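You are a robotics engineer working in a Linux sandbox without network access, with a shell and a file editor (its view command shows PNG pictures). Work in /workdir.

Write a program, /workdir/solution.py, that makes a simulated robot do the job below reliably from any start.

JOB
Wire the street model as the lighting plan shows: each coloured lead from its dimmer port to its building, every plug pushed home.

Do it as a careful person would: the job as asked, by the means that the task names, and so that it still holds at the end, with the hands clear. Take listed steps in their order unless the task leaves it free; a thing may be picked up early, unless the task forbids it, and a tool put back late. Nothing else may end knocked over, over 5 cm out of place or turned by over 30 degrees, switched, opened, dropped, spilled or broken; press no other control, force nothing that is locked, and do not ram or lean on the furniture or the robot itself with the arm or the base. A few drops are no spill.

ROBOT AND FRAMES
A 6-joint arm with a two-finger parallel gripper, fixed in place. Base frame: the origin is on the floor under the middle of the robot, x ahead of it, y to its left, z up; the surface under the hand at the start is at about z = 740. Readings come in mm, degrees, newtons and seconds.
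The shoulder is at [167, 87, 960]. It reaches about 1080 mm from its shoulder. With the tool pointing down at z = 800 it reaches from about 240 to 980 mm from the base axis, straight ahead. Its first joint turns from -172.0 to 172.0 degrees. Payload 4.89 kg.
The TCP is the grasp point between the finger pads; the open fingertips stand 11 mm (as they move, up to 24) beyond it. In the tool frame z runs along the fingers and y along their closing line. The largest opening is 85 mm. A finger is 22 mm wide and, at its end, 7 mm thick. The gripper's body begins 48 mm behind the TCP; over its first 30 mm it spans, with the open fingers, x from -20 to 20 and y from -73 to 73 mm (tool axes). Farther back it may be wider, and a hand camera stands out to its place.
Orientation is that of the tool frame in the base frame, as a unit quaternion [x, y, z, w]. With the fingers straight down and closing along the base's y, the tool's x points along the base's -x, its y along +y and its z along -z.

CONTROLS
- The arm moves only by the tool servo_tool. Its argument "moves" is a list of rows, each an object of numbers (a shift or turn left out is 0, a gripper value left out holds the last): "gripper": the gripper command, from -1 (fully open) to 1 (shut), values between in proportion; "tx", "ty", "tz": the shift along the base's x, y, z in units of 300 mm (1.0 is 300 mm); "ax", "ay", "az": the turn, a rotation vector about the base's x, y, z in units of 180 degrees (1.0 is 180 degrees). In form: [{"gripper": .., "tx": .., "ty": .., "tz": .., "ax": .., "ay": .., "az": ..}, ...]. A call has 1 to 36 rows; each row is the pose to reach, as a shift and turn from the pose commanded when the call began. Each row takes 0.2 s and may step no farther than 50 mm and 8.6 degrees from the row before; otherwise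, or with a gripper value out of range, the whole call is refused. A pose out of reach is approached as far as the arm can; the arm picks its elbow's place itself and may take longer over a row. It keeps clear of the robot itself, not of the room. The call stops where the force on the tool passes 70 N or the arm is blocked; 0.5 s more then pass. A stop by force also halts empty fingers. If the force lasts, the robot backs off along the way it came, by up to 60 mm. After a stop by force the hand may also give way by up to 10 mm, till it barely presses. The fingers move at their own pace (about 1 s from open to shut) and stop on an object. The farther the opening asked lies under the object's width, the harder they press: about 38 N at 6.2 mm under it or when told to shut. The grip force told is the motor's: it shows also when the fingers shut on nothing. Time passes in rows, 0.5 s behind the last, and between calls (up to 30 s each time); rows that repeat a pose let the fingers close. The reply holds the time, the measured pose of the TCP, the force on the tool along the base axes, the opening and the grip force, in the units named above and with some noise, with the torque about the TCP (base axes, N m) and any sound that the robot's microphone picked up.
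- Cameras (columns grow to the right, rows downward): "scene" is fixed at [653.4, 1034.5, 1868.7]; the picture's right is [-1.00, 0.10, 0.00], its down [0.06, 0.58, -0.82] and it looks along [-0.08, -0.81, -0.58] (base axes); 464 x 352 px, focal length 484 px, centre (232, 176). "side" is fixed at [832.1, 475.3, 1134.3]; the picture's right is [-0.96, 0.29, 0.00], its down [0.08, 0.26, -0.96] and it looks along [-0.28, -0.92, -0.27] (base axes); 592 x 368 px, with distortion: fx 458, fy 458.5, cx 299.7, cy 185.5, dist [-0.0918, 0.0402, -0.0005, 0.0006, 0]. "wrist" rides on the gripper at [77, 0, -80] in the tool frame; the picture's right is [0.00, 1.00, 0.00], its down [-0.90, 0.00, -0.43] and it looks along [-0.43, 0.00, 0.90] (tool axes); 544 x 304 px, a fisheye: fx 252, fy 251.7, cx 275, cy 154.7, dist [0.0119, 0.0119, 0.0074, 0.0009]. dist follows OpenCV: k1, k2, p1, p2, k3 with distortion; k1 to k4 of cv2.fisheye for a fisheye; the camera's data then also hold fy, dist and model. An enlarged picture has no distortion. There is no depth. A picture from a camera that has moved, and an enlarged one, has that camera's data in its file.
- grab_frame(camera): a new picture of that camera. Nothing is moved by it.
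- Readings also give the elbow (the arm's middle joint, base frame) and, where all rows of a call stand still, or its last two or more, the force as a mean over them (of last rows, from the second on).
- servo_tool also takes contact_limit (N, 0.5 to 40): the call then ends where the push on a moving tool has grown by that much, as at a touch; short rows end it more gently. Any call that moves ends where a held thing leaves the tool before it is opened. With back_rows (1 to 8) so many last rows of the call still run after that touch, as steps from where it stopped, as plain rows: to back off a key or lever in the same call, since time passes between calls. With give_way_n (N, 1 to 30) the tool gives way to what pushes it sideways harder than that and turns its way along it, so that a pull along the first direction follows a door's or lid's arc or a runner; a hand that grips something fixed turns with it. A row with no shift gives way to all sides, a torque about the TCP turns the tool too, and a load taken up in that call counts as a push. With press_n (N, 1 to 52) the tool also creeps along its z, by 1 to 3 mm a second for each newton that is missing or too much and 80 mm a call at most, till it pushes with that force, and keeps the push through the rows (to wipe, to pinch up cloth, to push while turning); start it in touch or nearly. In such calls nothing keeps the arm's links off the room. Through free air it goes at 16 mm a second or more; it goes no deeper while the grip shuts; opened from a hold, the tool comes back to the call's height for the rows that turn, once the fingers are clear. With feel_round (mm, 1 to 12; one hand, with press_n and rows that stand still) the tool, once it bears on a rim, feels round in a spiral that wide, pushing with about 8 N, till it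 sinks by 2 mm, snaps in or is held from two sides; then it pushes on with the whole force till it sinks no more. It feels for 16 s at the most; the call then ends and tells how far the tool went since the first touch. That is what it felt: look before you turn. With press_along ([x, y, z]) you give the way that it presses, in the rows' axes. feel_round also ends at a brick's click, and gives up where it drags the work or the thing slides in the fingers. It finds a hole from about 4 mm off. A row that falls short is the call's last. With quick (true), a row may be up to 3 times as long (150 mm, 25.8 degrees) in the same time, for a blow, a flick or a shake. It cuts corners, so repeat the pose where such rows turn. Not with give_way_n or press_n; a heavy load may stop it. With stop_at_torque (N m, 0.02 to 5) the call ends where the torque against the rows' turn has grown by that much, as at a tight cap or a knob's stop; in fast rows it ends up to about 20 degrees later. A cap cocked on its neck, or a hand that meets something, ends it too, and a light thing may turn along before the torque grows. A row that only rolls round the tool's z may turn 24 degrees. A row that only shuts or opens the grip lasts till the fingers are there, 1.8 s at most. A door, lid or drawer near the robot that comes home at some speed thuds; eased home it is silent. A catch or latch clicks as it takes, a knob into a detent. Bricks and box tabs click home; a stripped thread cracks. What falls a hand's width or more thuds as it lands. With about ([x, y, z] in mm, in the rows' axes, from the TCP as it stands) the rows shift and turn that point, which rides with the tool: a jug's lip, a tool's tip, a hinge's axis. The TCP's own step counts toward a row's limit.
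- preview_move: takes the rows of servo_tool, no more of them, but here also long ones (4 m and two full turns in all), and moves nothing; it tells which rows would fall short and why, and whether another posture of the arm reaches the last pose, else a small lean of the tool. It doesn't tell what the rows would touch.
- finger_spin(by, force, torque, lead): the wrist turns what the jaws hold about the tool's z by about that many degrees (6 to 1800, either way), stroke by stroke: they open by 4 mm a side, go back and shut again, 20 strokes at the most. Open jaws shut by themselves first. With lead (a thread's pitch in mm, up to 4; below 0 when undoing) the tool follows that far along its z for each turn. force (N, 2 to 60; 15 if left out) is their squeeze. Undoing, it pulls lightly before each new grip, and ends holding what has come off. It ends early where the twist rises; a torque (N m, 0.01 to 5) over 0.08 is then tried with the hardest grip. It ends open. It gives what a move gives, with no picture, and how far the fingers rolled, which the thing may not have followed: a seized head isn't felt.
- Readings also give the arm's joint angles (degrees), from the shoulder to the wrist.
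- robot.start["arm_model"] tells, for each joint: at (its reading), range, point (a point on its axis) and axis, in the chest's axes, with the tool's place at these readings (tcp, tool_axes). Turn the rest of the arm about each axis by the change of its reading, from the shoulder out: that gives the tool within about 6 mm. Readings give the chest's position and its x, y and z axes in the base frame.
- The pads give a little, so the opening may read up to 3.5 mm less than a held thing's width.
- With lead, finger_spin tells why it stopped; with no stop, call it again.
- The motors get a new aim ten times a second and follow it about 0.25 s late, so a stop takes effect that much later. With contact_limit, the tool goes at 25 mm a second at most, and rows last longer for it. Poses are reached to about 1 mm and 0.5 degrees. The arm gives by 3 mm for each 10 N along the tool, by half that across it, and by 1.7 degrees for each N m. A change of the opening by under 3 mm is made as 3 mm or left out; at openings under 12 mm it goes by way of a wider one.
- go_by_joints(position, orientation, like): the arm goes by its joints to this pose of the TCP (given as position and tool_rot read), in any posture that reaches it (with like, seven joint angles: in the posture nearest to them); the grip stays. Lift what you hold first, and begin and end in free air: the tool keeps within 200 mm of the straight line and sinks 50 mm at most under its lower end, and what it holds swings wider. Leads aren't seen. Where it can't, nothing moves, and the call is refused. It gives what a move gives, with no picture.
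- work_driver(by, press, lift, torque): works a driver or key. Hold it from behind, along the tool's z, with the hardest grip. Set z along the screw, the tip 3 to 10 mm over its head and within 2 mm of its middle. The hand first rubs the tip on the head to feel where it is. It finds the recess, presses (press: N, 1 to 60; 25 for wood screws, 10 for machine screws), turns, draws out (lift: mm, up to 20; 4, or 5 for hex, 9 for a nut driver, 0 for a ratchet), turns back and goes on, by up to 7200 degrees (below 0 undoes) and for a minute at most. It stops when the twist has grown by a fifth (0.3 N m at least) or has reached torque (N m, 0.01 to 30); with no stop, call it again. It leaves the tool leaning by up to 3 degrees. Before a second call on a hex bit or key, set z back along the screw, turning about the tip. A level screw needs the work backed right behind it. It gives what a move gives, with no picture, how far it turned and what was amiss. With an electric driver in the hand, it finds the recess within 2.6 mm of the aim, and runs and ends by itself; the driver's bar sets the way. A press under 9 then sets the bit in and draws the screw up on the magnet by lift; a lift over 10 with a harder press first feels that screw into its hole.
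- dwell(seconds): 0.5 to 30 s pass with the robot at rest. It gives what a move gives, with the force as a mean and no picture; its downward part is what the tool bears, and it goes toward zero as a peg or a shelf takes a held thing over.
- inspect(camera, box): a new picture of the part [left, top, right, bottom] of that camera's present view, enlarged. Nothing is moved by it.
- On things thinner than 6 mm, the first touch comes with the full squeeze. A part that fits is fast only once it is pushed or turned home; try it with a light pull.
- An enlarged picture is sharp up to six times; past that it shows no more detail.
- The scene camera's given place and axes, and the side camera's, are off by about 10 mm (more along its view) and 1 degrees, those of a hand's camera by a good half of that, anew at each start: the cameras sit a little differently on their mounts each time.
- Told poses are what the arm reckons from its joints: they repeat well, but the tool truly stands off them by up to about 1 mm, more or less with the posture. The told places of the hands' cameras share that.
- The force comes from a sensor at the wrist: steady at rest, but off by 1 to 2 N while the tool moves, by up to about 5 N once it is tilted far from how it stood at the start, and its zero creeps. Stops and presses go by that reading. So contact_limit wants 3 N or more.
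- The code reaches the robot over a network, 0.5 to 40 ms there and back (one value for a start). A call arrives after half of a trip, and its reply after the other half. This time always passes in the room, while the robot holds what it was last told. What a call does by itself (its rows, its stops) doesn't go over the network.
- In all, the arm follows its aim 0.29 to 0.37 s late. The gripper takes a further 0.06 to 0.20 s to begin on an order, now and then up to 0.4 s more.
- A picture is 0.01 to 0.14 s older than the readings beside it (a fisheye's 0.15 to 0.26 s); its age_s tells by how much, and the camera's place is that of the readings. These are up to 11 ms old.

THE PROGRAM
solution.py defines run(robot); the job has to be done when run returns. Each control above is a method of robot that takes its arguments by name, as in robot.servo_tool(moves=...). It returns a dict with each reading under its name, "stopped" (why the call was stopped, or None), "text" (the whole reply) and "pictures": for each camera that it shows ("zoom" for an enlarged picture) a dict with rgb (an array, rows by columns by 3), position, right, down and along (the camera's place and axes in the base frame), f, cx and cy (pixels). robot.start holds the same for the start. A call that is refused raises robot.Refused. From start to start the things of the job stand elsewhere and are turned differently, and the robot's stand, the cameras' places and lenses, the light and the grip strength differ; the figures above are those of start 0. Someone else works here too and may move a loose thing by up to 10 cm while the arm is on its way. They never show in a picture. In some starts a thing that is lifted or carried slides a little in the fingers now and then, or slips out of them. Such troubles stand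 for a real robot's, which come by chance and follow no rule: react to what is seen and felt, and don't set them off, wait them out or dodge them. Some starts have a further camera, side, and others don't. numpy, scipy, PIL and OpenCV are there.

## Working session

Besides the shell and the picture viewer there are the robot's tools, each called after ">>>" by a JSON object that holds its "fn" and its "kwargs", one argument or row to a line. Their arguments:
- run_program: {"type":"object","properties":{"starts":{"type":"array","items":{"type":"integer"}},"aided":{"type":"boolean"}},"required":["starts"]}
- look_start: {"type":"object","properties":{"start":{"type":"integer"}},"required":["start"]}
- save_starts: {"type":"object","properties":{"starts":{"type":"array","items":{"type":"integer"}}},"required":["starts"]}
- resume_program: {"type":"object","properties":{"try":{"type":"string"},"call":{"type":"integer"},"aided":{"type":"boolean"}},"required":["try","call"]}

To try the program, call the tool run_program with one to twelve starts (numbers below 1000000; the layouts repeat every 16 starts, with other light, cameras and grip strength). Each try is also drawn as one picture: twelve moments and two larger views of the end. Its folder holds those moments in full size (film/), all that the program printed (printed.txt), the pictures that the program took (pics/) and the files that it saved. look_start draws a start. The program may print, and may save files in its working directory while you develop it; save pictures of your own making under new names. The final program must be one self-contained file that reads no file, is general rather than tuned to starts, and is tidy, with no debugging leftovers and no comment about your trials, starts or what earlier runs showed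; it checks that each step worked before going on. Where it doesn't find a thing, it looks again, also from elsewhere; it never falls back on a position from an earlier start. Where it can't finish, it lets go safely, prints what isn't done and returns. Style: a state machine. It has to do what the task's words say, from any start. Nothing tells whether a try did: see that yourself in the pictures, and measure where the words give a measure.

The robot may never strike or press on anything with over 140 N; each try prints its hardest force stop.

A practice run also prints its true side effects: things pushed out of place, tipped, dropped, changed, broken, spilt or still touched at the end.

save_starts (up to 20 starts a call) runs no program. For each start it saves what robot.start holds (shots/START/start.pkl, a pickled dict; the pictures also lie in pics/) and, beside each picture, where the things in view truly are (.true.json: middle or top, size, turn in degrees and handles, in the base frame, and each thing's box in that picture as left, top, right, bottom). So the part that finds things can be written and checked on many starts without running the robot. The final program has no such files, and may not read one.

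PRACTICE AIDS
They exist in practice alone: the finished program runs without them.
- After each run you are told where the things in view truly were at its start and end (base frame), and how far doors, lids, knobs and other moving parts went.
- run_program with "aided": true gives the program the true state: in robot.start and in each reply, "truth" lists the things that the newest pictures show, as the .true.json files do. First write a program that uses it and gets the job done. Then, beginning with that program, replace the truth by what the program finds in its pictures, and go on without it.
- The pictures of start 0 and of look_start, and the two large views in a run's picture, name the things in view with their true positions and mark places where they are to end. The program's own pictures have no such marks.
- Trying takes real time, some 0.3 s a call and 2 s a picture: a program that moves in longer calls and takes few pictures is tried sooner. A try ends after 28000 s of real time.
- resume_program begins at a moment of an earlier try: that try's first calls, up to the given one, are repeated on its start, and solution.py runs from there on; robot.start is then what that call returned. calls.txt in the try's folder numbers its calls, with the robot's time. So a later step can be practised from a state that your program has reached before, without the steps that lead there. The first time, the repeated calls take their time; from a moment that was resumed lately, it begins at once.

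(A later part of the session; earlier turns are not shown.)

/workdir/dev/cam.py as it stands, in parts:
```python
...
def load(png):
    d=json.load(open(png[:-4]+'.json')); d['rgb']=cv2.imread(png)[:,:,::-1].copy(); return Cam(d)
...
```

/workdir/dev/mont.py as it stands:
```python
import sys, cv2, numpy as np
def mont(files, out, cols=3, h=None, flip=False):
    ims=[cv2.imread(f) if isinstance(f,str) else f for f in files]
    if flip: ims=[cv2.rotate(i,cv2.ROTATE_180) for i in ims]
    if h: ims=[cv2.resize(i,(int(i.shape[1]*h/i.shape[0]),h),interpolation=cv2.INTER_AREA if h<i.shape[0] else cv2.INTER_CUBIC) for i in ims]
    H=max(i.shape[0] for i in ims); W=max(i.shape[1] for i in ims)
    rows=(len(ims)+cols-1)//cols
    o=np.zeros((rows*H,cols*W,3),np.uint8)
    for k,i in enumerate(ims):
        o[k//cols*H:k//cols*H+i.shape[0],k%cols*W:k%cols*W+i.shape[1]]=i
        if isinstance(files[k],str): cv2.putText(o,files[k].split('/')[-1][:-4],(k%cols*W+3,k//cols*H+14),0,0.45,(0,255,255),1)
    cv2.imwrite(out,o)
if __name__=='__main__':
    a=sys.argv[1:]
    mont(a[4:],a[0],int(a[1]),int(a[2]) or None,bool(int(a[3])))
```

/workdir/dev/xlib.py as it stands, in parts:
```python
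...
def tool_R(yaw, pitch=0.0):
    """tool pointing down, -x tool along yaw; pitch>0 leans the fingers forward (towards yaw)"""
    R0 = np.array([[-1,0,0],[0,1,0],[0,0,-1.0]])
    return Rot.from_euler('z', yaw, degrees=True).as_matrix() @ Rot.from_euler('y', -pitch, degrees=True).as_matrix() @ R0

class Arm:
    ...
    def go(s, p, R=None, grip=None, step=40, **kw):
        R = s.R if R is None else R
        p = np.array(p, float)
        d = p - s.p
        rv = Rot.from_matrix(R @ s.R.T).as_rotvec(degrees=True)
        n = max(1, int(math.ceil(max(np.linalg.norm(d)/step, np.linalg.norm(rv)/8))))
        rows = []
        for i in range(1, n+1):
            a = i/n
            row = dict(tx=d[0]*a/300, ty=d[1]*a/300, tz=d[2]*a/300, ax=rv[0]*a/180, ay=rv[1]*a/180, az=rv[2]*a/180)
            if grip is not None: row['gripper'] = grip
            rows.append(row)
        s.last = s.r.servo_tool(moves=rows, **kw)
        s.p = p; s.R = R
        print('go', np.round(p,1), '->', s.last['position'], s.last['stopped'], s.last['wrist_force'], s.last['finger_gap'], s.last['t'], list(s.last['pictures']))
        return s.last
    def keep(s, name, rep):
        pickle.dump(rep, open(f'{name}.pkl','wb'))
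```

>>> {"fn": "run_program", "kwargs": {
  "starts": [0,1,2,3,4,5,6,7,8,9,10,11],
  "aided": true
}}

```text
start 0: the program ran to its end; ended at 9 s after 11 calls; force stops 0; side effects: none; picture: runs/005_start0/film.png
truly, at the start (base frame, mm): red model lead middle [199.0, -564.0, 743.0]; red plug middle [282.0, -662.0, 747.0], turned -149.0 degrees; red plug middle [245.0, -685.0, 747.0], turned -149.0 degrees; blue model lead middle [748.0, -223.0, 744.0]; blue plug middle [803.0, -291.0, 747.0], turned -105.0 degrees; blue plug middle [791.0, -334.0, 747.0], turned -105.0 degrees; yellow model lead middle [328.0, -574.0, 743.0]; yellow plug middle [404.0, -681.0, 747.0], turned -158.0 degrees; yellow plug middle [363.0, -697.0, 747.0], turned -158.0 degrees; green model lead middle [804.0, -213.0, 743.0]; green plug middle [911.0, -285.0, 747.0], turned -134.0 degrees; green plug middle [881.0, -317.0, 747.0], turned -134.0 degrees; white model lead middle [64.0, -735.0, 743.0]; white plug middle [189.0, -768.0, 747.0], turned -115.0 degrees; white plug middle [170.0, -808.0, 747.0], turned -115.0 degrees
truly, at the end (base frame, mm): red model lead middle [199.0, -564.0, 743.0]; red plug middle [282.0, -662.0, 747.0], turned -149.0 degrees; red plug middle [245.0, -685.0, 747.0], turned -149.0 degrees; blue model lead middle [748.0, -223.0, 744.0]; blue plug middle [803.0, -291.0, 747.0], turned -105.0 degrees; blue plug middle [791.0, -334.0, 747.0], turned -105.0 degrees; yellow model lead middle [328.0, -574.0, 743.0]; yellow plug middle [404.0, -681.0, 747.0], turned -158.0 degrees; yellow plug middle [363.0, -697.0, 747.0], turned -158.0 degrees; green model lead middle [804.0, -213.0, 743.0]; green plug middle [911.0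, -285.0, 747.0], turned -134.0 degrees; green plug middle [881.0, -317.0, 747.0], turned -134.0 degrees; white model lead middle [64.0, -735.0, 743.0]; white plug middle [189.0, -768.0, 747.0], turned -115.0 degrees; white plug middle [170.0, -808.0, 747.0], turned -115.0 degrees
go [ 455.8 -250.2 1250. ] -> [455.9, -250.1, 1250.4] None [0.2, -0.2, -0.1] 85.3 1.9 []
go [ 483.  -434.9 1250. ] -> [482.8, -435.0, 1249.9] None [-0.3, 1.0, 0.4] 85.3 4.6 []
go [ 416.2 -374.7 1120. ] -> [416.2, -374.8, 1120.1] None [0.5, -2.8, 1.4] 85.3 7.8 []

start 1: the program ran to its end; ended at 10 s after 11 calls; force stops 0; side effects: none; picture: runs/005_start1/film.png
truly, at the start (base frame, mm): red model lead middle [387.0, -775.0, 746.0]; red plug middle [516.0, -775.0, 747.0], turned -104.0 degrees; red plug middle [506.0, -818.0, 747.0], turned -104.0 degrees; blue model lead middle [798.0, -137.0, 743.0]; blue plug middle [916.0, -188.0, 747.0], turned -124.0 degrees; blue plug middle [892.0, -225.0, 747.0], turned -124.0 degrees; yellow model lead middle [430.0, -451.0, 743.0]; yellow plug middle [480.0, -570.0, 747.0], turned -167.0 degrees; yellow plug middle [437.0, -580.0, 747.0], turned -167.0 degrees; green model lead middle [936.0, -76.0, 743.0]; green plug middle [1049.0, -139.0, 747.0], turned -129.0 degrees; green plug middle [1021.0, -173.0, 747.0], turned -129.0 degrees; white model lead middle [303.0, -596.0, 743.0]; white plug middle [360.0, -712.0, 747.0], turned -164.0 degrees; white plug middle [318.0, -724.0, 747.0], turned -164.0 degrees
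truly, at the end (base frame, mm): red model lead middle [387.0, -775.0, 746.0]; red plug middle [516.0, -775.0, 747.0], turned -104.0 degrees; red plug middle [506.0, -818.0, 747.0], turned -104.0 degrees; blue model lead middle [798.0, -137.0, 743.0]; blue plug middle [916.0, -188.0, 747.0], turned -124.0 degrees; blue plug middle [892.0, -225.0, 747.0], turned -124.0 degrees; yellow model lead middle [430.0, -451.0, 743.0]; yellow plug middle [480.0, -570.0, 747.0], turned -167.0 degrees; yellow plug middle [437.0, -580.0, 747.0], turned -167.0 degrees; green model lead middle [936.0, -76.0, 743.0]; green plug middle [1049.0, -139.0, 747.0], turned -129.0 degrees; green plug middle [1021.0, -173.0, 747.0], turned -129.0 degrees; white model lead middle [303.0, -596.0, 743.0]; white plug middle [360.0, -712.0, 747.0], turned -164.0 degrees; white plug middle [318.0, -724.0, 747.0], turned -164.0 degrees
go [ 517.    55.9 1250. ] -> [516.6, 55.9, 1250.0] None [-0.8, 0.2, -1.1] 85.2 1.8 []
go [ 483.  -434.9 1250. ] -> [482.7, -434.5, 1250.2] None [0.0, 0.0, -0.1] 85.2 6.1 []
go [ 416.2 -374.7 1120. ] -> [416.2, -374.4, 1119.9] None [-0.5, -0.1, -0.4] 85.2 9.3 []

start 2: the program ran to its end; ended at 9 s after 11 calls; force stops 0; side effects: none; picture: runs/005_start2/film.png
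truly, at the start (base frame, mm): red model lead middle [307.0, -497.0, 743.0]; red plug middle [403.0, -584.0, 747.0], turned -142.0 degrees; red plug middle [368.0, -611.0, 747.0], turned -142.0 degrees; blue model lead middle [829.0, 4.0, 743.0]; blue plug middle [882.0, -114.0, 747.0], turned -166.0 degrees; blue plug middle [840.0, -125.0, 747.0], turned -165.0 degrees; yellow model lead middle [438.0, -508.0, 743.0]; yellow plug middle [554.0, -564.0, 747.0], turned -126.0 degrees; yellow plug middle [528.0, -600.0, 747.0], turned -126.0 degrees; green model lead middle [963.0, -61.0, 743.0]; green plug middle [1057.0, -150.0, 747.0], turned -143.0 degrees; green plug middle [1022.0, -176.0, 747.0], turned -143.0 degrees; white model lead middle [227.0, -607.0, 743.0]; white plug middle [346.0, -658.0, 747.0], turned -123.0 degrees; white plug middle [322.0, -695.0, 747.0], turned -123.0 degrees
truly, at the end (base frame, mm): red model lead middle [307.0, -497.0, 743.0]; red plug middle [403.0, -584.0, 747.0], turned -142.0 degrees; red plug middle [368.0, -611.0, 747.0], turned -142.0 degrees; blue model lead middle [829.0, 4.0, 743.0]; blue plug middle [882.0, -114.0, 747.0], turned -166.0 degrees; blue plug middle [840.0, -125.0, 747.0], turned -165.0 degrees; yellow model lead middle [438.0, -508.0, 743.0]; yellow plug middle [554.0, -564.0, 747.0], turned -126.0 degrees; yellow plug middle [528.0, -600.0, 747.0], turned -126.0 degrees; green model lead middle [963.0, -61.0, 743.0]; green plug middle [1057.0, -150.0, 747.0], turned -143.0 degrees; green plug middle [1022.0, -176.0, 747.0], turned -143.0 degrees; white model lead middle [227.0, -607.0, 743.0]; white plug middle [346.0, -658.0, 747.0], turned -123.0 degrees; white plug middle [322.0, -695.0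, 747.0], turned -123.0 degrees
go [ 429.1 -293.8 1250. ] -> [429.0, -293.4, 1250.2] None [-0.2, 0.3, 0.0] 85.2 1.6 []
go [ 483.  -434.9 1250. ] -> [483.1, -435.0, 1249.7] None [0.2, 0.3, 0.7] 85.2 4.4 []
go [ 416.2 -374.7 1120. ] -> [416.3, -374.8, 1119.9] None [-1.3, -0.9, -1.7] 85.2 7.5 []

start 3: the program ran to its end; ended at 12 s after 11 calls; force stops 0; side effects: none; picture: runs/005_start3/film.png
truly, at the start (base frame, mm): red model lead middle [428.0, -800.0, 745.0]; red plug middle [553.0, -834.0, 747.0], turned -120.0 degrees; blue model lead middle [831.0, -221.0, 744.0]; blue plug middle [903.0, -327.0, 747.0], turned -156.0 degrees; blue plug middle [863.0, -347.0, 747.0], turned -155.0 degrees; yellow model lead middle [378.0, -608.0, 743.0]; yellow plug middle [442.0, -721.0, 747.0], turned -164.0 degrees; yellow plug middle [400.0, -733.0, 747.0], turned -164.0 degrees; green model lead middle [789.0, -190.0, 744.0]; green plug middle [919.0, -188.0, 747.0], turned -100.0 degrees; green plug middle [910.0, -233.0, 747.0], turned -98.0 degrees; white model lead middle [308.0, -790.0, 743.0]; white plug middle [372.0, -902.0, 747.0], turned -160.0 degrees; white plug middle [330.0, -917.0, 747.0], turned -160.0 degrees
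truly, at the end (base frame, mm): red model lead middle [428.0, -800.0, 745.0]; red plug middle [553.0, -834.0, 747.0], turned -120.0 degrees; red plug middle [531.0, -872.0, 747.0], turned -120.0 degrees; blue model lead middle [831.0, -221.0, 744.0]; blue plug middle [903.0, -327.0, 747.0], turned -156.0 degrees; blue plug middle [863.0, -347.0, 747.0], turned -155.0 degrees; yellow model lead middle [378.0, -608.0, 743.0]; yellow plug middle [442.0, -721.0, 747.0], turned -164.0 degrees; yellow plug middle [400.0, -733.0, 747.0], turned -164.0 degrees; green model lead middle [789.0, -190.0, 744.0]; green plug middle [919.0, -188.0, 747.0], turned -100.0 degrees; green plug middle [910.0, -233.0, 747.0], turned -98.0 degrees; white model lead middle [308.0, -790.0, 743.0]; white plug middle [372.0, -902.0, 747.0], turned -160.0 degrees; white plug middle [330.0, -917.0, 747.0], turned -160.0 degrees
go [  78.7 -514.  1250. ] -> [78.8, -514.0, 1249.9] None [0.1, 0.4, -0.8] 85.1 2.9 []
go [ 483.  -434.9 1250. ] -> [482.9, -435.6, 1250.6] None [0.3, 0.5, -1.3] 85.1 7.6 []
go [ 416.2 -374.7 1120. ] -> [416.1, -375.5, 1120.5] None [-0.2, 1.3, 1.8] 85.1 10.7 []

start 4: the program ran to its end; ended at 9 s after 11 calls; force stops 0; side effects: none; picture: runs/005_start4/film.png
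truly, at the start (base frame, mm): red model lead middle [269.0, -737.0, 744.0]; red plug middle [391.0, -775.0, 747.0], turned -121.0 degrees; red plug middle [372.0, -817.0, 747.0], turned -121.0 degrees; blue model lead middle [750.0, -72.0, 743.0]; blue plug middle [794.0, -193.0, 747.0], turned -170.0 degrees; blue plug middle [750.0, -201.0, 747.0], turned -170.0 degrees; yellow model lead middle [241.0, -515.0, 743.0]; yellow plug middle [338.0, -601.0, 747.0], turned -141.0 degrees; yellow plug middle [304.0, -628.0, 747.0], turned -141.0 degrees; green model lead middle [736.0, -199.0, 744.0]; green plug middle [848.0, -241.0, 747.0], turned -106.0 degrees; green plug middle [836.0, -284.0, 747.0], turned -106.0 degrees; white model lead middle [282.0, -724.0, 745.0]; white plug middle [316.0, -850.0, 747.0], turned -164.0 degrees; white plug middle [259.0, -851.0, 747.0], turned 174.0 degrees
truly, at the end (base frame, mm): red model lead middle [269.0, -737.0, 744.0]; red plug middle [391.0, -775.0, 747.0], turned -121.0 degrees; red plug middle [372.0, -817.0, 747.0], turned -121.0 degrees; blue model lead middle [750.0, -72.0, 743.0]; blue plug middle [794.0, -193.0, 747.0], turned -170.0 degrees; blue plug middle [750.0, -201.0, 747.0], turned -170.0 degrees; yellow model lead middle [241.0, -515.0, 743.0]; yellow plug middle [338.0, -601.0, 747.0], turned -141.0 degrees; yellow plug middle [304.0, -628.0, 747.0], turned -141.0 degrees; green model lead middle [736.0, -199.0, 744.0]; green plug middle [848.0, -241.0, 747.0], turned -106.0 degrees; green plug middle [836.0, -284.0, 747.0], turned -106.0 degrees; white model lead middle [282.0, -724.0, 745.0]; white plug middle [316.0, -850.0, 747.0], turned -164.0 degrees; white plug middle [259.0, -851.0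, 747.0], turned 174.0 degrees
go [ 256.2 -452.5 1250. ] -> [256.3, -452.0, 1249.8] None [0.0, 0.1, -0.5] 85.2 2.2 []
go [ 483.  -434.9 1250. ] -> [483.2, -434.1, 1249.9] None [-0.2, 0.5, -0.7] 85.2 5.3 []
go [ 416.2 -374.7 1120. ] -> [416.2, -374.8, 1120.4] None [0.3, -1.2, 0.4] 85.2 8.4 []

start 5: the program ran to its end; ended at 10 s after 11 calls; force stops 0; side effects: none; picture: runs/005_start5/film.png
truly, at the start (base frame, mm): red model lead middle [318.0, -732.0, 743.0]; red plug middle [426.0, -802.0, 747.0], turned -132.0 degrees; red plug middle [397.0, -834.0, 747.0], turned -132.0 degrees; blue model lead middle [691.0, -181.0, 743.0]; blue plug middle [800.0, -238.0, 747.0], turned -116.0 degrees; blue plug middle [781.0, -278.0, 747.0], turned -116.0 degrees; yellow model lead middle [326.0, -560.0, 743.0]; yellow plug middle [424.0, -647.0, 747.0], turned -148.0 degrees; yellow plug middle [387.0, -670.0, 747.0], turned -148.0 degrees; green model lead middle [812.0, -177.0, 743.0]; green plug middle [891.0, -275.0, 747.0], turned -143.0 degrees; white model lead middle [158.0, -736.0, 743.0]; white plug middle [279.0, -781.0, 747.0], turned -120.0 degrees; white plug middle [257.0, -819.0, 747.0], turned -120.0 degrees
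truly, at the end (base frame, mm): red model lead middle [318.0, -732.0, 743.0]; red plug middle [426.0, -802.0, 747.0], turned -132.0 degrees; red plug middle [397.0, -834.0, 747.0], turned -132.0 degrees; blue model lead middle [691.0, -181.0, 743.0]; yellow model lead middle [326.0, -560.0, 743.0]; yellow plug middle [424.0, -647.0, 747.0], turned -148.0 degrees; yellow plug middle [387.0, -670.0, 747.0], turned -148.0 degrees; green model lead middle [812.0, -177.0, 743.0]; green plug middle [891.0, -275.0, 747.0], turned -143.0 degrees; white model lead middle [158.0, -736.0, 743.0]; white plug middle [279.0, -781.0, 747.0], turned -120.0 degrees; white plug middle [257.0, -819.0, 747.0], turned -120.0 degrees
go [ 519.8   15.4 1250. ] -> [519.1, 15.4, 1249.7] None [0.1, -0.5, -0.4] 85.1 2.1 []
go [ 483.  -434.9 1250. ] -> [482.7, -435.0, 1250.4] None [-0.6, 0.6, 0.1] 85.1 6.2 []
go [ 416.2 -374.7 1120. ] -> [416.0, -374.3, 1119.8] None [2.2, -1.3, -1.2] 85.1 9.3 []

start 6: the program ran to its end; ended at 9 s after 11 calls; force stops 0; side effects: none; picture: runs/005_start6/film.png
truly, at the start (base frame, mm): red model lead middle [248.0, -620.0, 743.0]; red plug middle [328.0, -721.0, 747.0], turned -151.0 degrees; red plug middle [290.0, -742.0, 747.0], turned -151.0 degrees; blue model lead middle [786.0, -253.0, 743.0]; blue plug middle [903.0, -306.0, 747.0], turned -123.0 degrees; blue plug middle [879.0, -343.0, 747.0], turned -123.0 degrees; yellow model lead middle [355.0, -676.0, 743.0]; yellow plug middle [462.0, -738.0, 747.0], turned -119.0 degrees; yellow plug middle [441.0, -777.0, 747.0], turned -119.0 degrees; green model lead middle [814.0, -120.0, 743.0]; green plug middle [940.0, -148.0, 747.0], turned -112.0 degrees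; green plug middle [924.0, -189.0, 747.0], turned -112.0 degrees; white model lead middle [306.0, -796.0, 743.0]; white plug middle [379.0, -902.0, 747.0], turned -155.0 degrees; white plug middle [339.0, -920.0, 747.0], turned -155.0 degrees; lighting plan middle [782.0, -639.0, 872.0], turned -129.0 degrees
truly, at the end (base frame, mm): red model lead middle [248.0, -620.0, 743.0]; red plug middle [328.0, -721.0, 747.0], turned -151.0 degrees; red plug middle [290.0, -742.0, 747.0], turned -151.0 degrees; blue model lead middle [786.0, -253.0, 743.0]; blue plug middle [903.0, -306.0, 747.0], turned -123.0 degrees; blue plug middle [879.0, -343.0, 747.0], turned -123.0 degrees; yellow model lead middle [355.0, -676.0, 743.0]; yellow plug middle [462.0, -738.0, 747.0], turned -119.0 degrees; yellow plug middle [441.0, -777.0, 747.0], turned -119.0 degrees; green model lead middle [814.0, -120.0, 743.0]; green plug middle [940.0, -148.0, 747.0], turned -112.0 degrees; green plug middle [924.0, -189.0, 747.0], turned -112.0 degrees; white model lead middle [306.0, -796.0, 743.0]; white plug middle [379.0, -902.0, 747.0], turned -155.0 degrees; white plug middle [339.0, -920.0, 747.0], turned -155.0 degrees
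go [ 394.6 -338.7 1250. ] -> [394.4, -338.0, 1250.0] None [0.2, -0.2, -0.5] 85.2 1.9 []
go [ 483.  -434.9 1250. ] -> [483.1, -435.4, 1249.9] None [-0.3, 1.1, -0.3] 85.2 4.5 []
go [ 416.2 -374.7 1120. ] -> [415.9, -374.7, 1119.8] None [0.3, -2.5, -0.6] 85.2 7.5 []

start 7: the program ran to its end; ended at 9 s after 11 calls; force stops 0; side effects: none; picture: runs/005_start7/film.png
truly, at the start (base frame, mm): red model lead middle [418.0, -718.0, 743.0]; red plug middle [531.0, -776.0, 747.0], turned -122.0 degrees; red plug middle [508.0, -813.0, 747.0], turned -122.0 degrees; blue model lead middle [954.0, -222.0, 743.0]; blue plug middle [1000.0, -335.0, 747.0], turned -160.0 degrees; yellow model lead middle [481.0, -579.0, 743.0]; yellow plug middle [560.0, -685.0, 747.0], turned -166.0 degrees; yellow plug middle [517.0, -696.0, 747.0], turned -166.0 degrees; green model lead middle [904.0, -167.0, 744.0]; green plug middle [1021.0, -199.0, 747.0], turned -101.0 degrees; green plug middle [1013.0, -243.0, 747.0], turned -101.0 degrees; white model lead middle [274.0, -725.0, 743.0]; white plug middle [401.0, -751.0, 747.0], turned -111.0 degrees; white plug middle [385.0, -792.0, 747.0], turned -111.0 degrees
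truly, at the end (base frame, mm): red model lead middle [418.0, -718.0, 743.0]; red plug middle [531.0, -776.0, 747.0], turned -122.0 degrees; red plug middle [508.0, -813.0, 747.0], turned -122.0 degrees; blue model lead middle [954.0, -222.0, 743.0]; blue plug middle [1000.0, -335.0, 747.0], turned -160.0 degrees; yellow model lead middle [481.0, -579.0, 743.0]; yellow plug middle [560.0, -685.0, 747.0], turned -166.0 degrees; yellow plug middle [517.0, -696.0, 747.0], turned -166.0 degrees; green model lead middle [904.0, -167.0, 744.0]; green plug middle [1021.0, -199.0, 747.0], turned -101.0 degrees; green plug middle [1013.0, -243.0, 747.0], turned -101.0 degrees; white model lead middle [274.0, -725.0, 743.0]; white plug middle [401.0, -751.0, 747.0], turned -111.0 degrees; white plug middle [385.0, -792.0, 747.0], turned -111.0 degrees
go [ 504.4 -126.4 1250. ] -> [503.8, -126.1, 1250.3] None [-0.3, 0.2, -0.3] 85.3 1.7 []
go [ 483.  -434.9 1250. ] -> [482.6, -434.9, 1250.1] None [-0.1, 0.6, 0.2] 85.3 5.0 []
go [ 416.2 -374.7 1120. ] -> [416.0, -374.9, 1120.2] None [0.4, 0.4, 0.3] 85.3 8.2 []

start 8: the program ran to its end; ended at 9 s after 11 calls; force stops 0; side effects: none; picture: runs/005_start8/film.png
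truly, at the start (base frame, mm): red model lead middle [450.0, -719.0, 743.0]; red plug middle [528.0, -822.0, 747.0], turned -152.0 degrees; red plug middle [489.0, -843.0, 747.0], turned -153.0 degrees; blue model lead middle [811.0, -161.0, 743.0]; blue plug middle [894.0, -259.0, 747.0], turned -150.0 degrees; blue plug middle [856.0, -281.0, 747.0], turned -150.0 degrees; yellow model lead middle [479.0, -669.0, 744.0]; yellow plug middle [566.0, -697.0, 747.0], turned -147.0 degrees; green model lead middle [907.0, -233.0, 743.0]; green plug middle [969.0, -331.0, 747.0], turned -136.0 degrees; green plug middle [937.0, -361.0, 747.0], turned -136.0 degrees; white model lead middle [199.0, -659.0, 743.0]; white plug middle [295.0, -746.0, 747.0], turned -142.0 degrees; white plug middle [260.0, -773.0, 747.0], turned -142.0 degrees
truly, at the end (base frame, mm): red model lead middle [450.0, -719.0, 743.0]; red plug middle [528.0, -822.0, 747.0], turned -152.0 degrees; red plug middle [489.0, -843.0, 747.0], turned -153.0 degrees; blue model lead middle [811.0, -161.0, 743.0]; blue plug middle [894.0, -259.0, 747.0], turned -150.0 degrees; blue plug middle [856.0, -281.0, 747.0], turned -150.0 degrees; yellow model lead middle [479.0, -669.0, 744.0]; yellow plug middle [566.0, -697.0, 747.0], turned -147.0 degrees; green model lead middle [907.0, -233.0, 743.0]; green plug middle [969.0, -331.0, 747.0], turned -136.0 degrees; green plug middle [937.0, -361.0, 747.0], turned -136.0 degrees; white model lead middle [199.0, -659.0, 743.0]; white plug middle [295.0, -746.0, 747.0], turned -142.0 degrees; white plug middle [260.0, -773.0, 747.0], turned -142.0 degrees
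go [ 348.4 -386.  1250. ] -> [348.6, -385.8, 1250.4] None [-0.9, -0.7, -0.9] 85.3 1.9 []
go [ 483.  -434.9 1250. ] -> [483.9, -434.6, 1250.7] None [-0.6, 0.2, 0.1] 85.3 4.3 []
go [ 416.2 -374.7 1120. ] -> [416.0, -374.7, 1120.3] None [-0.2, 0.4, -0.2] 85.3 7.4 []

start 9: the program ran to its end; ended at 9 s after 11 calls; force stops 0; side effects: none; picture: runs/005_start9/film.png
truly, at the start (base frame, mm): red model lead middle [385.0, -545.0, 744.0]; red plug middle [473.0, -641.0, 747.0], turned -141.0 degrees; red plug middle [436.0, -662.0, 747.0], turned -147.0 degrees; blue model lead middle [938.0, -199.0, 743.0]; blue plug middle [1050.0, -240.0, 747.0], turned -103.0 degrees; blue plug middle [1040.0, -283.0, 747.0], turned -103.0 degrees; yellow model lead middle [449.0, -543.0, 743.0]; yellow plug middle [561.0, -609.0, 747.0], turned -128.0 degrees; yellow plug middle [531.0, -640.0, 747.0], turned -134.0 degrees; green model lead middle [955.0, -49.0, 743.0]; green plug middle [1064.0, -119.0, 747.0], turned -133.0 degrees; green plug middle [1034.0, -152.0, 747.0], turned -133.0 degrees; white model lead middle [413.0, -712.0, 743.0]; white plug middle [510.0, -796.0, 747.0], turned -141.0 degrees; white plug middle [476.0, -824.0, 747.0], turned -141.0 degrees
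truly, at the end (base frame, mm): red model lead middle [385.0, -545.0, 744.0]; red plug middle [473.0, -641.0, 747.0], turned -141.0 degrees; red plug middle [436.0, -662.0, 747.0], turned -147.0 degrees; blue model lead middle [938.0, -199.0, 743.0]; blue plug middle [1050.0, -240.0, 747.0], turned -103.0 degrees; blue plug middle [1040.0, -283.0, 747.0], turned -103.0 degrees; yellow model lead middle [449.0, -543.0, 743.0]; yellow plug middle [561.0, -609.0, 747.0], turned -128.0 degrees; yellow plug middle [531.0, -640.0, 747.0], turned -134.0 degrees; green model lead middle [955.0, -49.0, 743.0]; green plug middle [1064.0, -119.0, 747.0], turned -133.0 degrees; green plug middle [1034.0, -152.0, 747.0], turned -133.0 degrees; white model lead middle [413.0, -712.0, 743.0]; white plug middle [510.0, -796.0, 747.0], turned -141.0 degrees; white plug middle [476.0, -824.0, 747.0], turned -141.0 degrees
go [ 402.5 -329.2 1250. ] -> [402.8, -328.8, 1250.2] None [-0.5, -0.3, -0.3] 85.3 2.1 []
go [ 483.  -434.9 1250. ] -> [483.1, -434.5, 1250.7] None [-0.3, -0.6, -0.9] 85.3 4.6 []
go [ 416.2 -374.7 1120. ] -> [415.9, -374.7, 1120.2] None [-0.6, 1.2, 1.5] 85.3 7.7 []

start 10: the program ran to its end; ended at 9 s after 11 calls; force stops 0; side effects: none; picture: runs/005_start10/film.png
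truly, at the start (base frame, mm): red model lead middle [487.0, -656.0, 743.0]; red plug middle [602.0, -702.0, 747.0], turned -161.0 degrees; blue model lead middle [779.0, -78.0, 743.0]; blue plug middle [879.0, -159.0, 747.0], turned -136.0 degrees; blue plug middle [850.0, -185.0, 747.0], turned -139.0 degrees; yellow model lead middle [327.0, -542.0, 743.0]; yellow plug middle [450.0, -580.0, 747.0], turned -117.0 degrees; yellow plug middle [430.0, -620.0, 747.0], turned -117.0 degrees; green model lead middle [887.0, -70.0, 743.0]; green plug middle [999.0, -136.0, 747.0], turned -126.0 degrees; green plug middle [972.0, -164.0, 747.0], turned -128.0 degrees; white model lead middle [264.0, -736.0, 743.0]; white plug middle [389.0, -766.0, 747.0], turned -113.0 degrees; white plug middle [372.0, -807.0, 747.0], turned -113.0 degrees
truly, at the end (base frame, mm): red model lead middle [487.0, -656.0, 743.0]; red plug middle [602.0, -702.0, 747.0], turned -161.0 degrees; red plug middle [560.0, -716.0, 747.0], turned -161.0 degrees; blue model lead middle [779.0, -78.0, 743.0]; blue plug middle [879.0, -159.0, 747.0], turned -136.0 degrees; blue plug middle [850.0, -185.0, 747.0], turned -139.0 degrees; yellow model lead middle [327.0, -542.0, 743.0]; yellow plug middle [450.0, -580.0, 747.0], turned -117.0 degrees; yellow plug middle [430.0, -620.0, 747.0], turned -117.0 degrees; green model lead middle [887.0, -70.0, 743.0]; green plug middle [999.0, -136.0, 747.0], turned -126.0 degrees; green plug middle [972.0, -164.0, 747.0], turned -128.0 degrees; white model lead middle [264.0, -736.0, 743.0]; white plug middle [389.0, -766.0, 747.0], turned -113.0 degrees; white plug middle [372.0, -807.0, 747.0], turned -113.0 degrees
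go [ 248.9 -456.5 1250. ] -> [249.1, -457.0, 1249.8] None [-0.2, 0.8, -0.4] 85.2 2.3 []
go [ 483.  -434.9 1250. ] -> [483.3, -434.4, 1249.6] None [0.0, 0.9, 0.8] 85.2 5.2 []
go [ 416.2 -374.7 1120. ] -> [415.8, -374.1, 1120.3] None [-0.8, -0.3, -1.3] 85.2 8.4 []

start 11: the program ran to its end; ended at 12 s after 11 calls; force stops 0; side effects: none; picture: runs/005_start11/film.png
truly, at the start (base frame, mm): red model lead middle [308.0, -688.0, 743.0]; red plug middle [414.0, -762.0, 747.0], turned -134.0 degrees; red plug middle [383.0, -794.0, 747.0], turned -135.0 degrees; blue model lead middle [680.0, -179.0, 743.0]; blue plug middle [794.0, -213.0, 747.0], turned -100.0 degrees; blue plug middle [786.0, -256.0, 747.0], turned -100.0 degrees; yellow model lead middle [275.0, -573.0, 743.0]; yellow plug middle [377.0, -653.0, 747.0], turned -138.0 degrees; yellow plug middle [348.0, -679.0, 747.0], turned -134.0 degrees; green model lead middle [857.0, -78.0, 743.0]; green plug middle [951.0, -166.0, 747.0], turned -143.0 degrees; green plug middle [916.0, -193.0, 747.0], turned -143.0 degrees; white model lead middle [90.0, -664.0, 743.0]; white plug middle [186.0, -751.0, 747.0], turned -142.0 degrees; white plug middle [151.0, -778.0, 747.0], turned -142.0 degrees; lighting plan middle [801.0, -555.0, 872.0], turned -126.0 degrees
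truly, at the end (base frame, mm): red model lead middle [308.0, -688.0, 743.0]; red plug middle [414.0, -762.0, 747.0], turned -134.0 degrees; red plug middle [383.0, -794.0, 747.0], turned -135.0 degrees; blue model lead middle [680.0, -179.0, 743.0]; blue plug middle [794.0, -213.0, 747.0], turned -100.0 degrees; blue plug middle [786.0, -256.0, 747.0], turned -100.0 degrees; yellow model lead middle [275.0, -573.0, 743.0]; yellow plug middle [377.0, -653.0, 747.0], turned -138.0 degrees; yellow plug middle [348.0, -679.0, 747.0], turned -134.0 degrees; green model lead middle [857.0, -78.0, 743.0]; green plug middle [951.0, -166.0, 747.0], turned -143.0 degrees; green plug middle [916.0, -193.0, 747.0], turned -143.0 degrees; white model lead middle [90.0, -664.0, 743.0]; white plug middle [186.0, -751.0, 747.0], turned -142.0 degrees; white plug middle [151.0, -778.0, 747.0], turned -142.0 degrees
go [ 485.8 -185.5 1250. ] -> [486.0, -186.8, 1250.0] None [0.2, -0.3, 0.2] 85.0 2.9 []
go [ 483.  -434.9 1250. ] -> [483.2, -434.9, 1250.2] None [0.6, 0.2, 0.8] 85.0 6.8 []
go [ 416.2 -374.7 1120. ] -> [416.6, -375.1, 1120.2] None [-0.2, -1.3, 0.6] 85.0 10.8 []
```

```bash
ls /workdir/runs
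```

```text
002_start2
003_start0
004_start0
005_start0
005_start1
005_start10
005_start11
005_start2
005_start3
005_start4
005_start5
005_start6
005_start7
005_start8
005_start9
```

```bash
cd /workdir; ls runs/005_start0/pics | grep png | tr '\n' ' '; python3 - <<'EOF'
import sys,pickle; sys.path.insert(0,'dev')
from mont import mont
ims=[]
for s in [1,3,8,9]:
    for k in ['o0','o1','o3']:
        d=pickle.load(open(f'runs/005_start{s}/{k}.pkl','rb'))['pictures']; ims.append(list(d.values())[0]['rgb'][:,:,::-1])
mont(ims,'v/m.png',3,None,True)
ims=[]
for s in [1,8,9]:
    for k in ['o2','o4']:
        d=pickle.load(open(f'runs/005_start{s}/{k}.pkl','rb'))['pictures']; ims.append(list(d.values())[0]['rgb'][:,:,::-1]); print(ims[-1].shape, d['zoom']['f'])
mont(ims[::2]+ims[1::2],'v/m2.png',3,None,True)
EOF
```

```text
000_scene.png 000_side.png 000_wrist.png 003_wrist.png 007_wrist.png 008_zoom.png 011_wrist.png 012_zoom.png (544, 544, 3) 350.5
(544, 544, 3) 434.2
(544, 544, 3) 350.5
(544, 544, 3) 434.2
(544, 544, 3) 350.5
(544, 544, 3) 434.2
```

View /workdir/v/m.png

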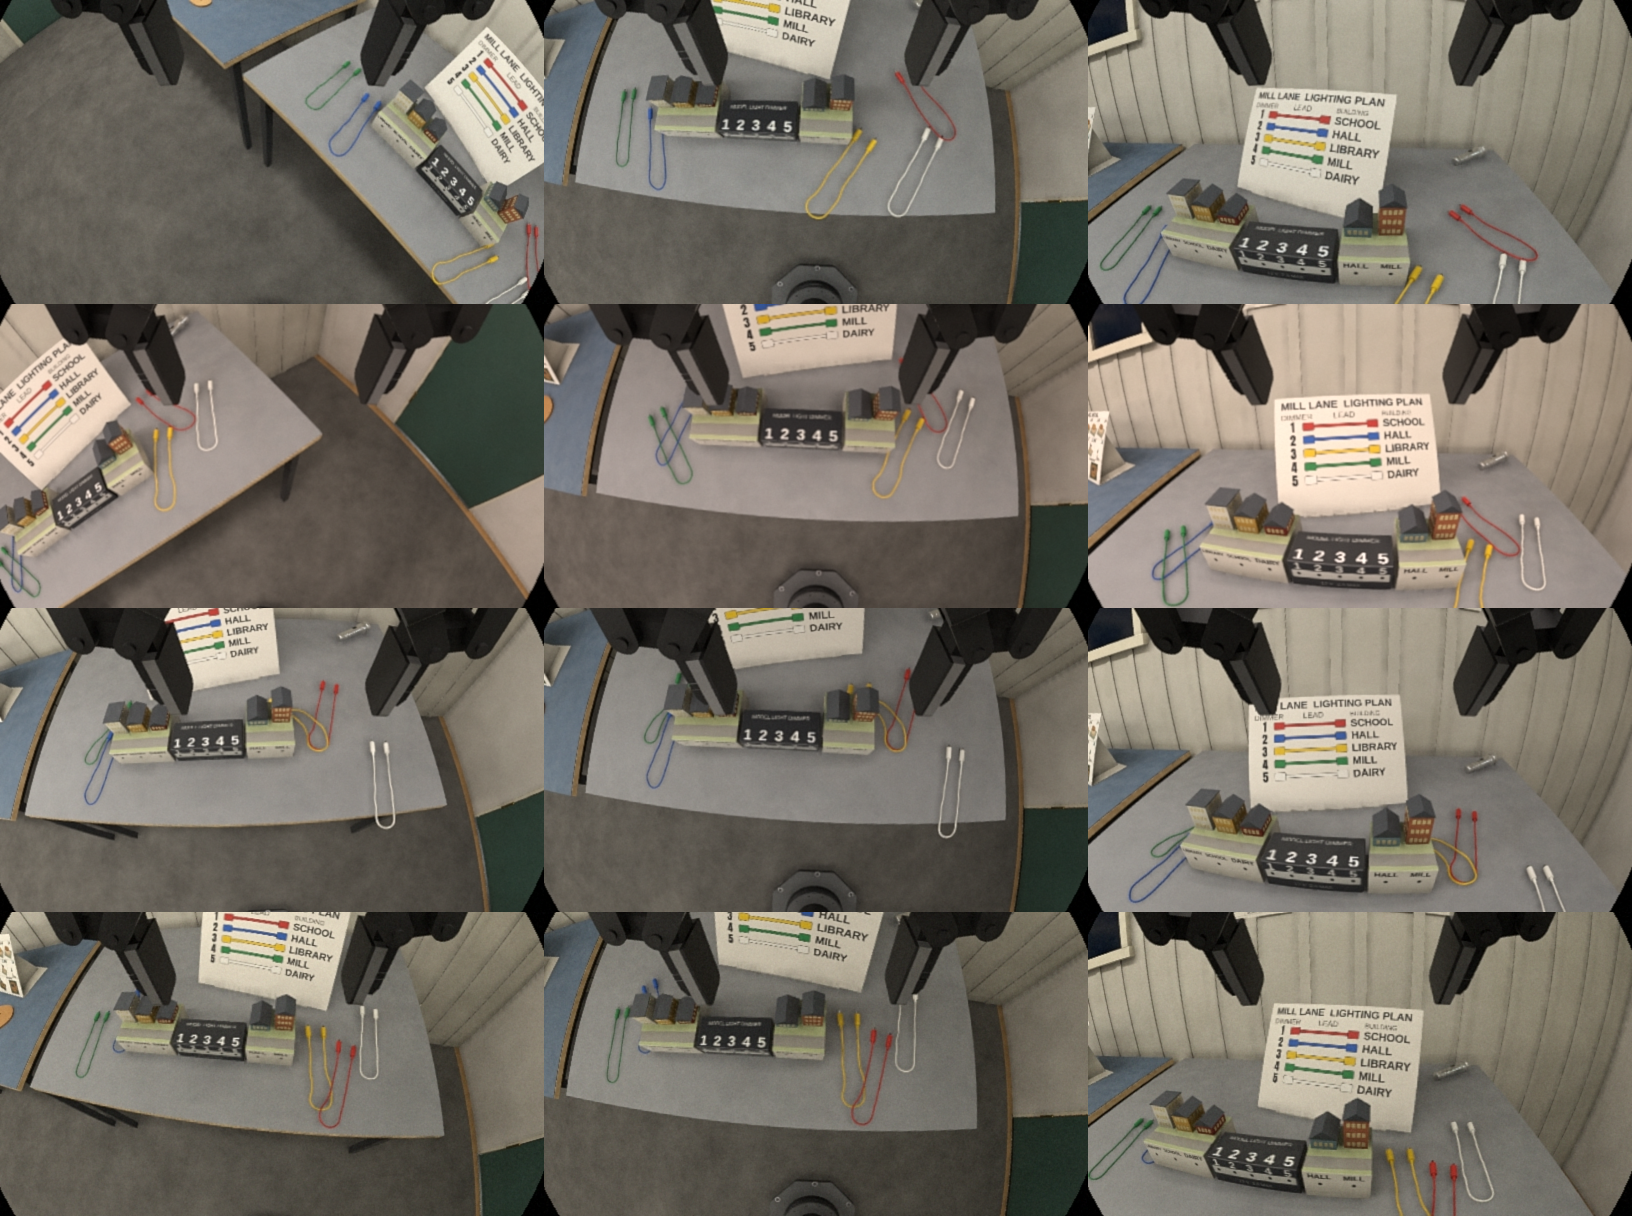

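View /workdir/v/m2.png

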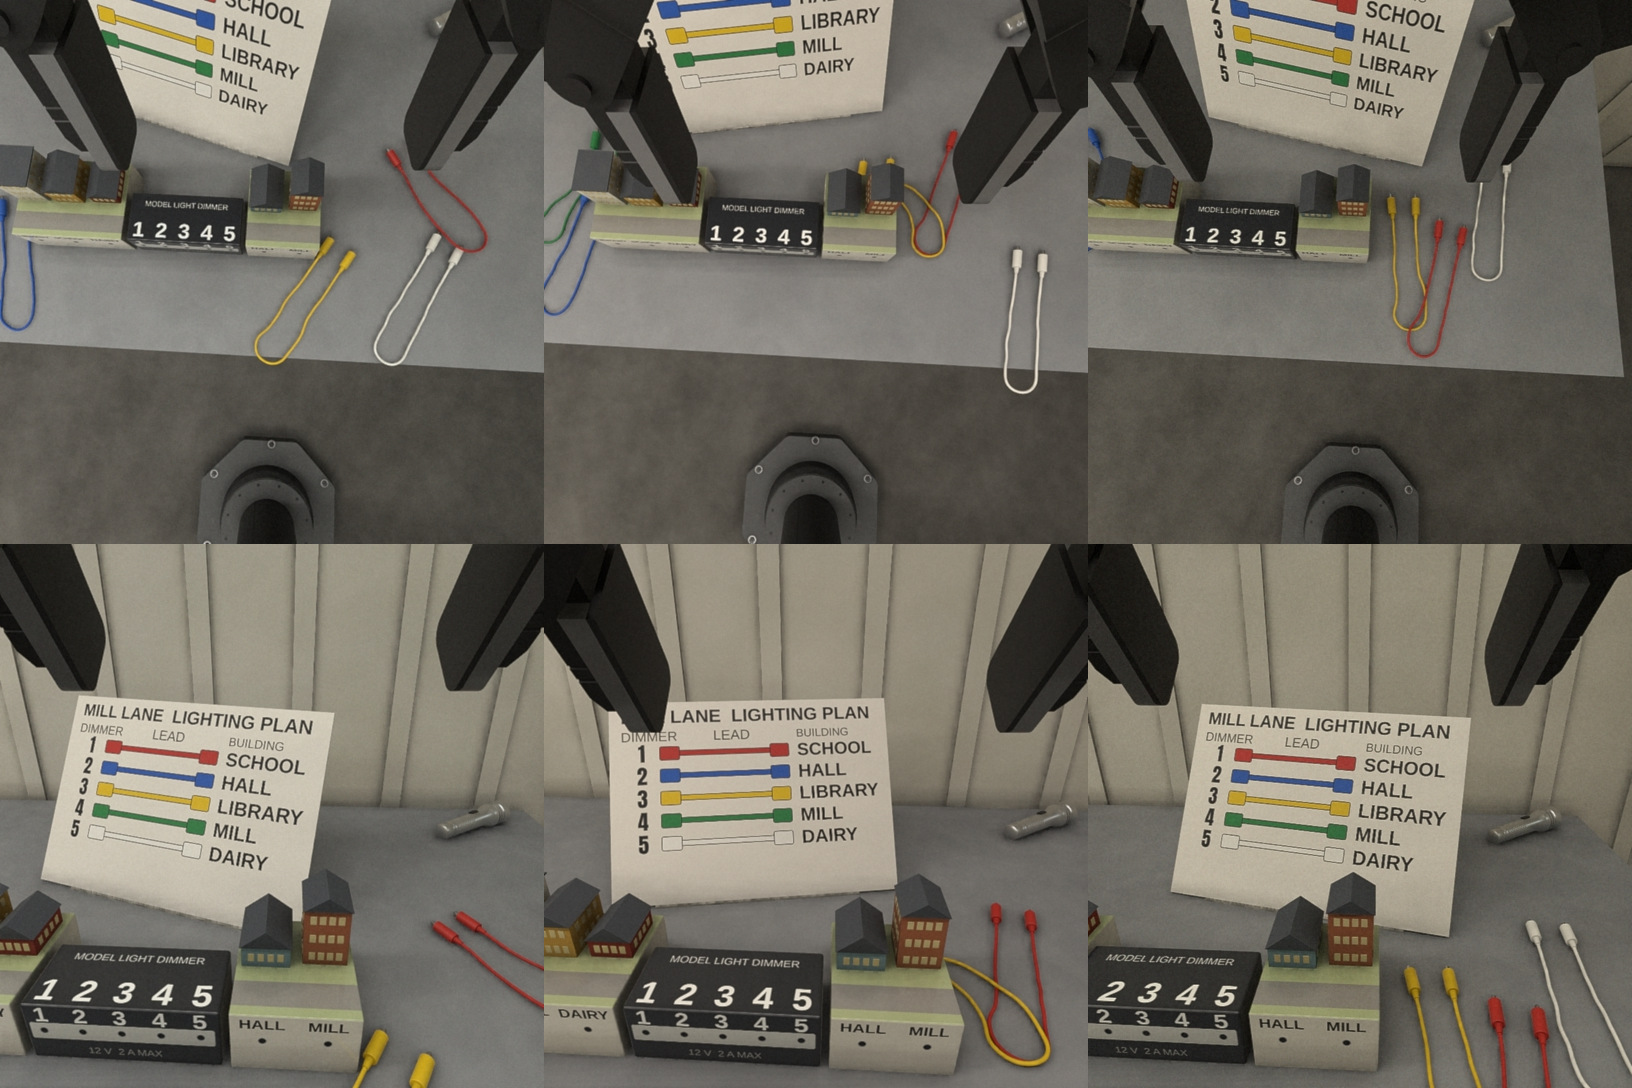

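```bash
cd /workdir; sed -i "s/        print('go'/        if s.verbose: print('go'/; s/        s.n = 0/        s.n = 0; s.verbose = False/" dev/xlib.py; cat >> dev/xlib.py <<'EOF'
def dirv(yaw): return np.array([math.cos(math.radians(yaw)), math.sin(math.radians(yaw)), 0])
EOF
cat dev/xlib.py > solution.py; cat >> solution.py <<'EOF'

def run(robot):
    a = Arm(robot)
    yaw=-45; u=dirv(yaw); v=dirv(yaw+90); o=np.array([490,-394,776.])
    a.go(o-150*u+[0,0,200], tool_R(yaw))
    k=0
    def view(y, dyaw, pitch, dist, roll=0):
        nonlocal k
        R = Rot.from_rotvec(dirv(yaw+dyaw)*roll,degrees=True).as_matrix() @ tool_R(yaw+dyaw, pitch)
        sight = R @ np.array([-0.5,0,0.866])
        cam = o + y*v - sight*dist
        p = cam - R @ np.array([77,0,-80.])
        a.go(p,R); r0=robot.dwell(seconds=0.5)
        r = robot.inspect(camera='wrist', box=[125,4,425,304]); r['pose']=r0; a.keep(f'k{k}', r); k+=1
        print(k, np.round(p), r0['position'])
    for y,dy,pi,d,ro in [(0,0,25,200,0),(0,35,25,210,0),(0,-35,25,210,0),(185,0,25,200,0),(185,-30,10,220,0),(-155,0,25,200,0),(-155,30,10,220,0),(0,0,0,200,0),(0,0,40,260,0),(0,0,25,220,25),(0,0,25,220,-25)]:
        view(y,dy,pi,d,ro)
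    view(0,0,25,170)
    robot.inspect(camera='wrist', box=[235,140,315,200])
    a.go(o-50*u+[0,0,20], tool_R(yaw,10), grip=0.63); robot.dwell(seconds=1)
    robot.grab_frame(camera='wrist')
    robot.inspect(camera='wrist', box=[215,190,335,304])
EOF
```

```text
(no output)
```

>>> {"fn": "run_program", "kwargs": {
  "starts": [0]
}}

```text
start 0: the program ran to its end; ended at 39 s after 42 calls; force stops 0; side effects: none; picture: runs/006_start0/film.png
truly, at the start (base frame, mm): red model lead middle [199.0, -564.0, 743.0]; red plug middle [282.0, -662.0, 747.0], turned -149.0 degrees; red plug middle [245.0, -685.0, 747.0], turned -149.0 degrees; blue model lead middle [748.0, -223.0, 744.0]; blue plug middle [803.0, -291.0, 747.0], turned -105.0 degrees; blue plug middle [791.0, -334.0, 747.0], turned -105.0 degrees; yellow model lead middle [328.0, -574.0, 743.0]; yellow plug middle [404.0, -681.0, 747.0], turned -158.0 degrees; yellow plug middle [363.0, -697.0, 747.0], turned -158.0 degrees; green model lead middle [804.0, -213.0, 743.0]; green plug middle [911.0, -285.0, 747.0], turned -134.0 degrees; green plug middle [881.0, -317.0, 747.0], turned -134.0 degrees; white model lead middle [64.0, -735.0, 743.0]; white plug middle [189.0, -768.0, 747.0], turned -115.0 degrees; white plug middle [170.0, -808.0, 747.0], turned -115.0 degrees
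truly, at the end (base frame, mm): red model lead middle [199.0, -564.0, 743.0]; red plug middle [282.0, -662.0, 747.0], turned -149.0 degrees; red plug middle [245.0, -685.0, 747.0], turned -149.0 degrees; blue model lead middle [748.0, -223.0, 744.0]; blue plug middle [803.0, -291.0, 747.0], turned -105.0 degrees; blue plug middle [791.0, -334.0, 747.0], turned -105.0 degrees; yellow model lead middle [328.0, -574.0, 743.0]; green model lead middle [804.0, -213.0, 743.0]; green plug middle [911.0, -285.0, 747.0], turned -134.0 degrees; green plug middle [881.0, -317.0, 747.0], turned -134.0 degrees; white model lead middle [64.0, -735.0, 743.0]; white plug middle [189.0, -768.0, 747.0], turned -115.0 degrees; white plug middle [170.0, -808.0, 747.0], turned -115.0 degrees; lighting plan middle [718.0, -621.0, 872.0], turned -143.0 degrees
1 [ 447. -351.  851.] [446.8, -351.2, 850.9]
2 [ 423. -382.  856.] [422.1, -381.8, 856.4]
3 [ 478. -327.  856.] [478.0, -326.7, 856.6]
4 [ 578. -221.  851.] [577.9, -220.3, 850.7]
5 [ 607. -213.  879.] [606.4, -213.4, 879.4]
6 [ 338. -461.  851.] [337.6, -460.9, 850.7]
7 [ 330. -490.  879.] [330.1, -489.9, 880.0]
8 [ 474. -378.  869.] [473.6, -377.4, 869.3]
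9 [ 395. -299.  853.] [395.0, -299.0, 853.6]
10 [ 410. -366.  854.] [409.5, -365.4, 854.0]
11 [ 462. -314.  854.] [461.2, -314.6, 853.8]
12 [ 465. -369.  834.] [464.3, -369.1, 833.9]
```

```bash
cd /workdir; p=runs/006_start0/pics; python3 dev/mont.py v/m.png 5 330 1 $(ls $p/*.png | tail -15)
```

```text
(no output)
```

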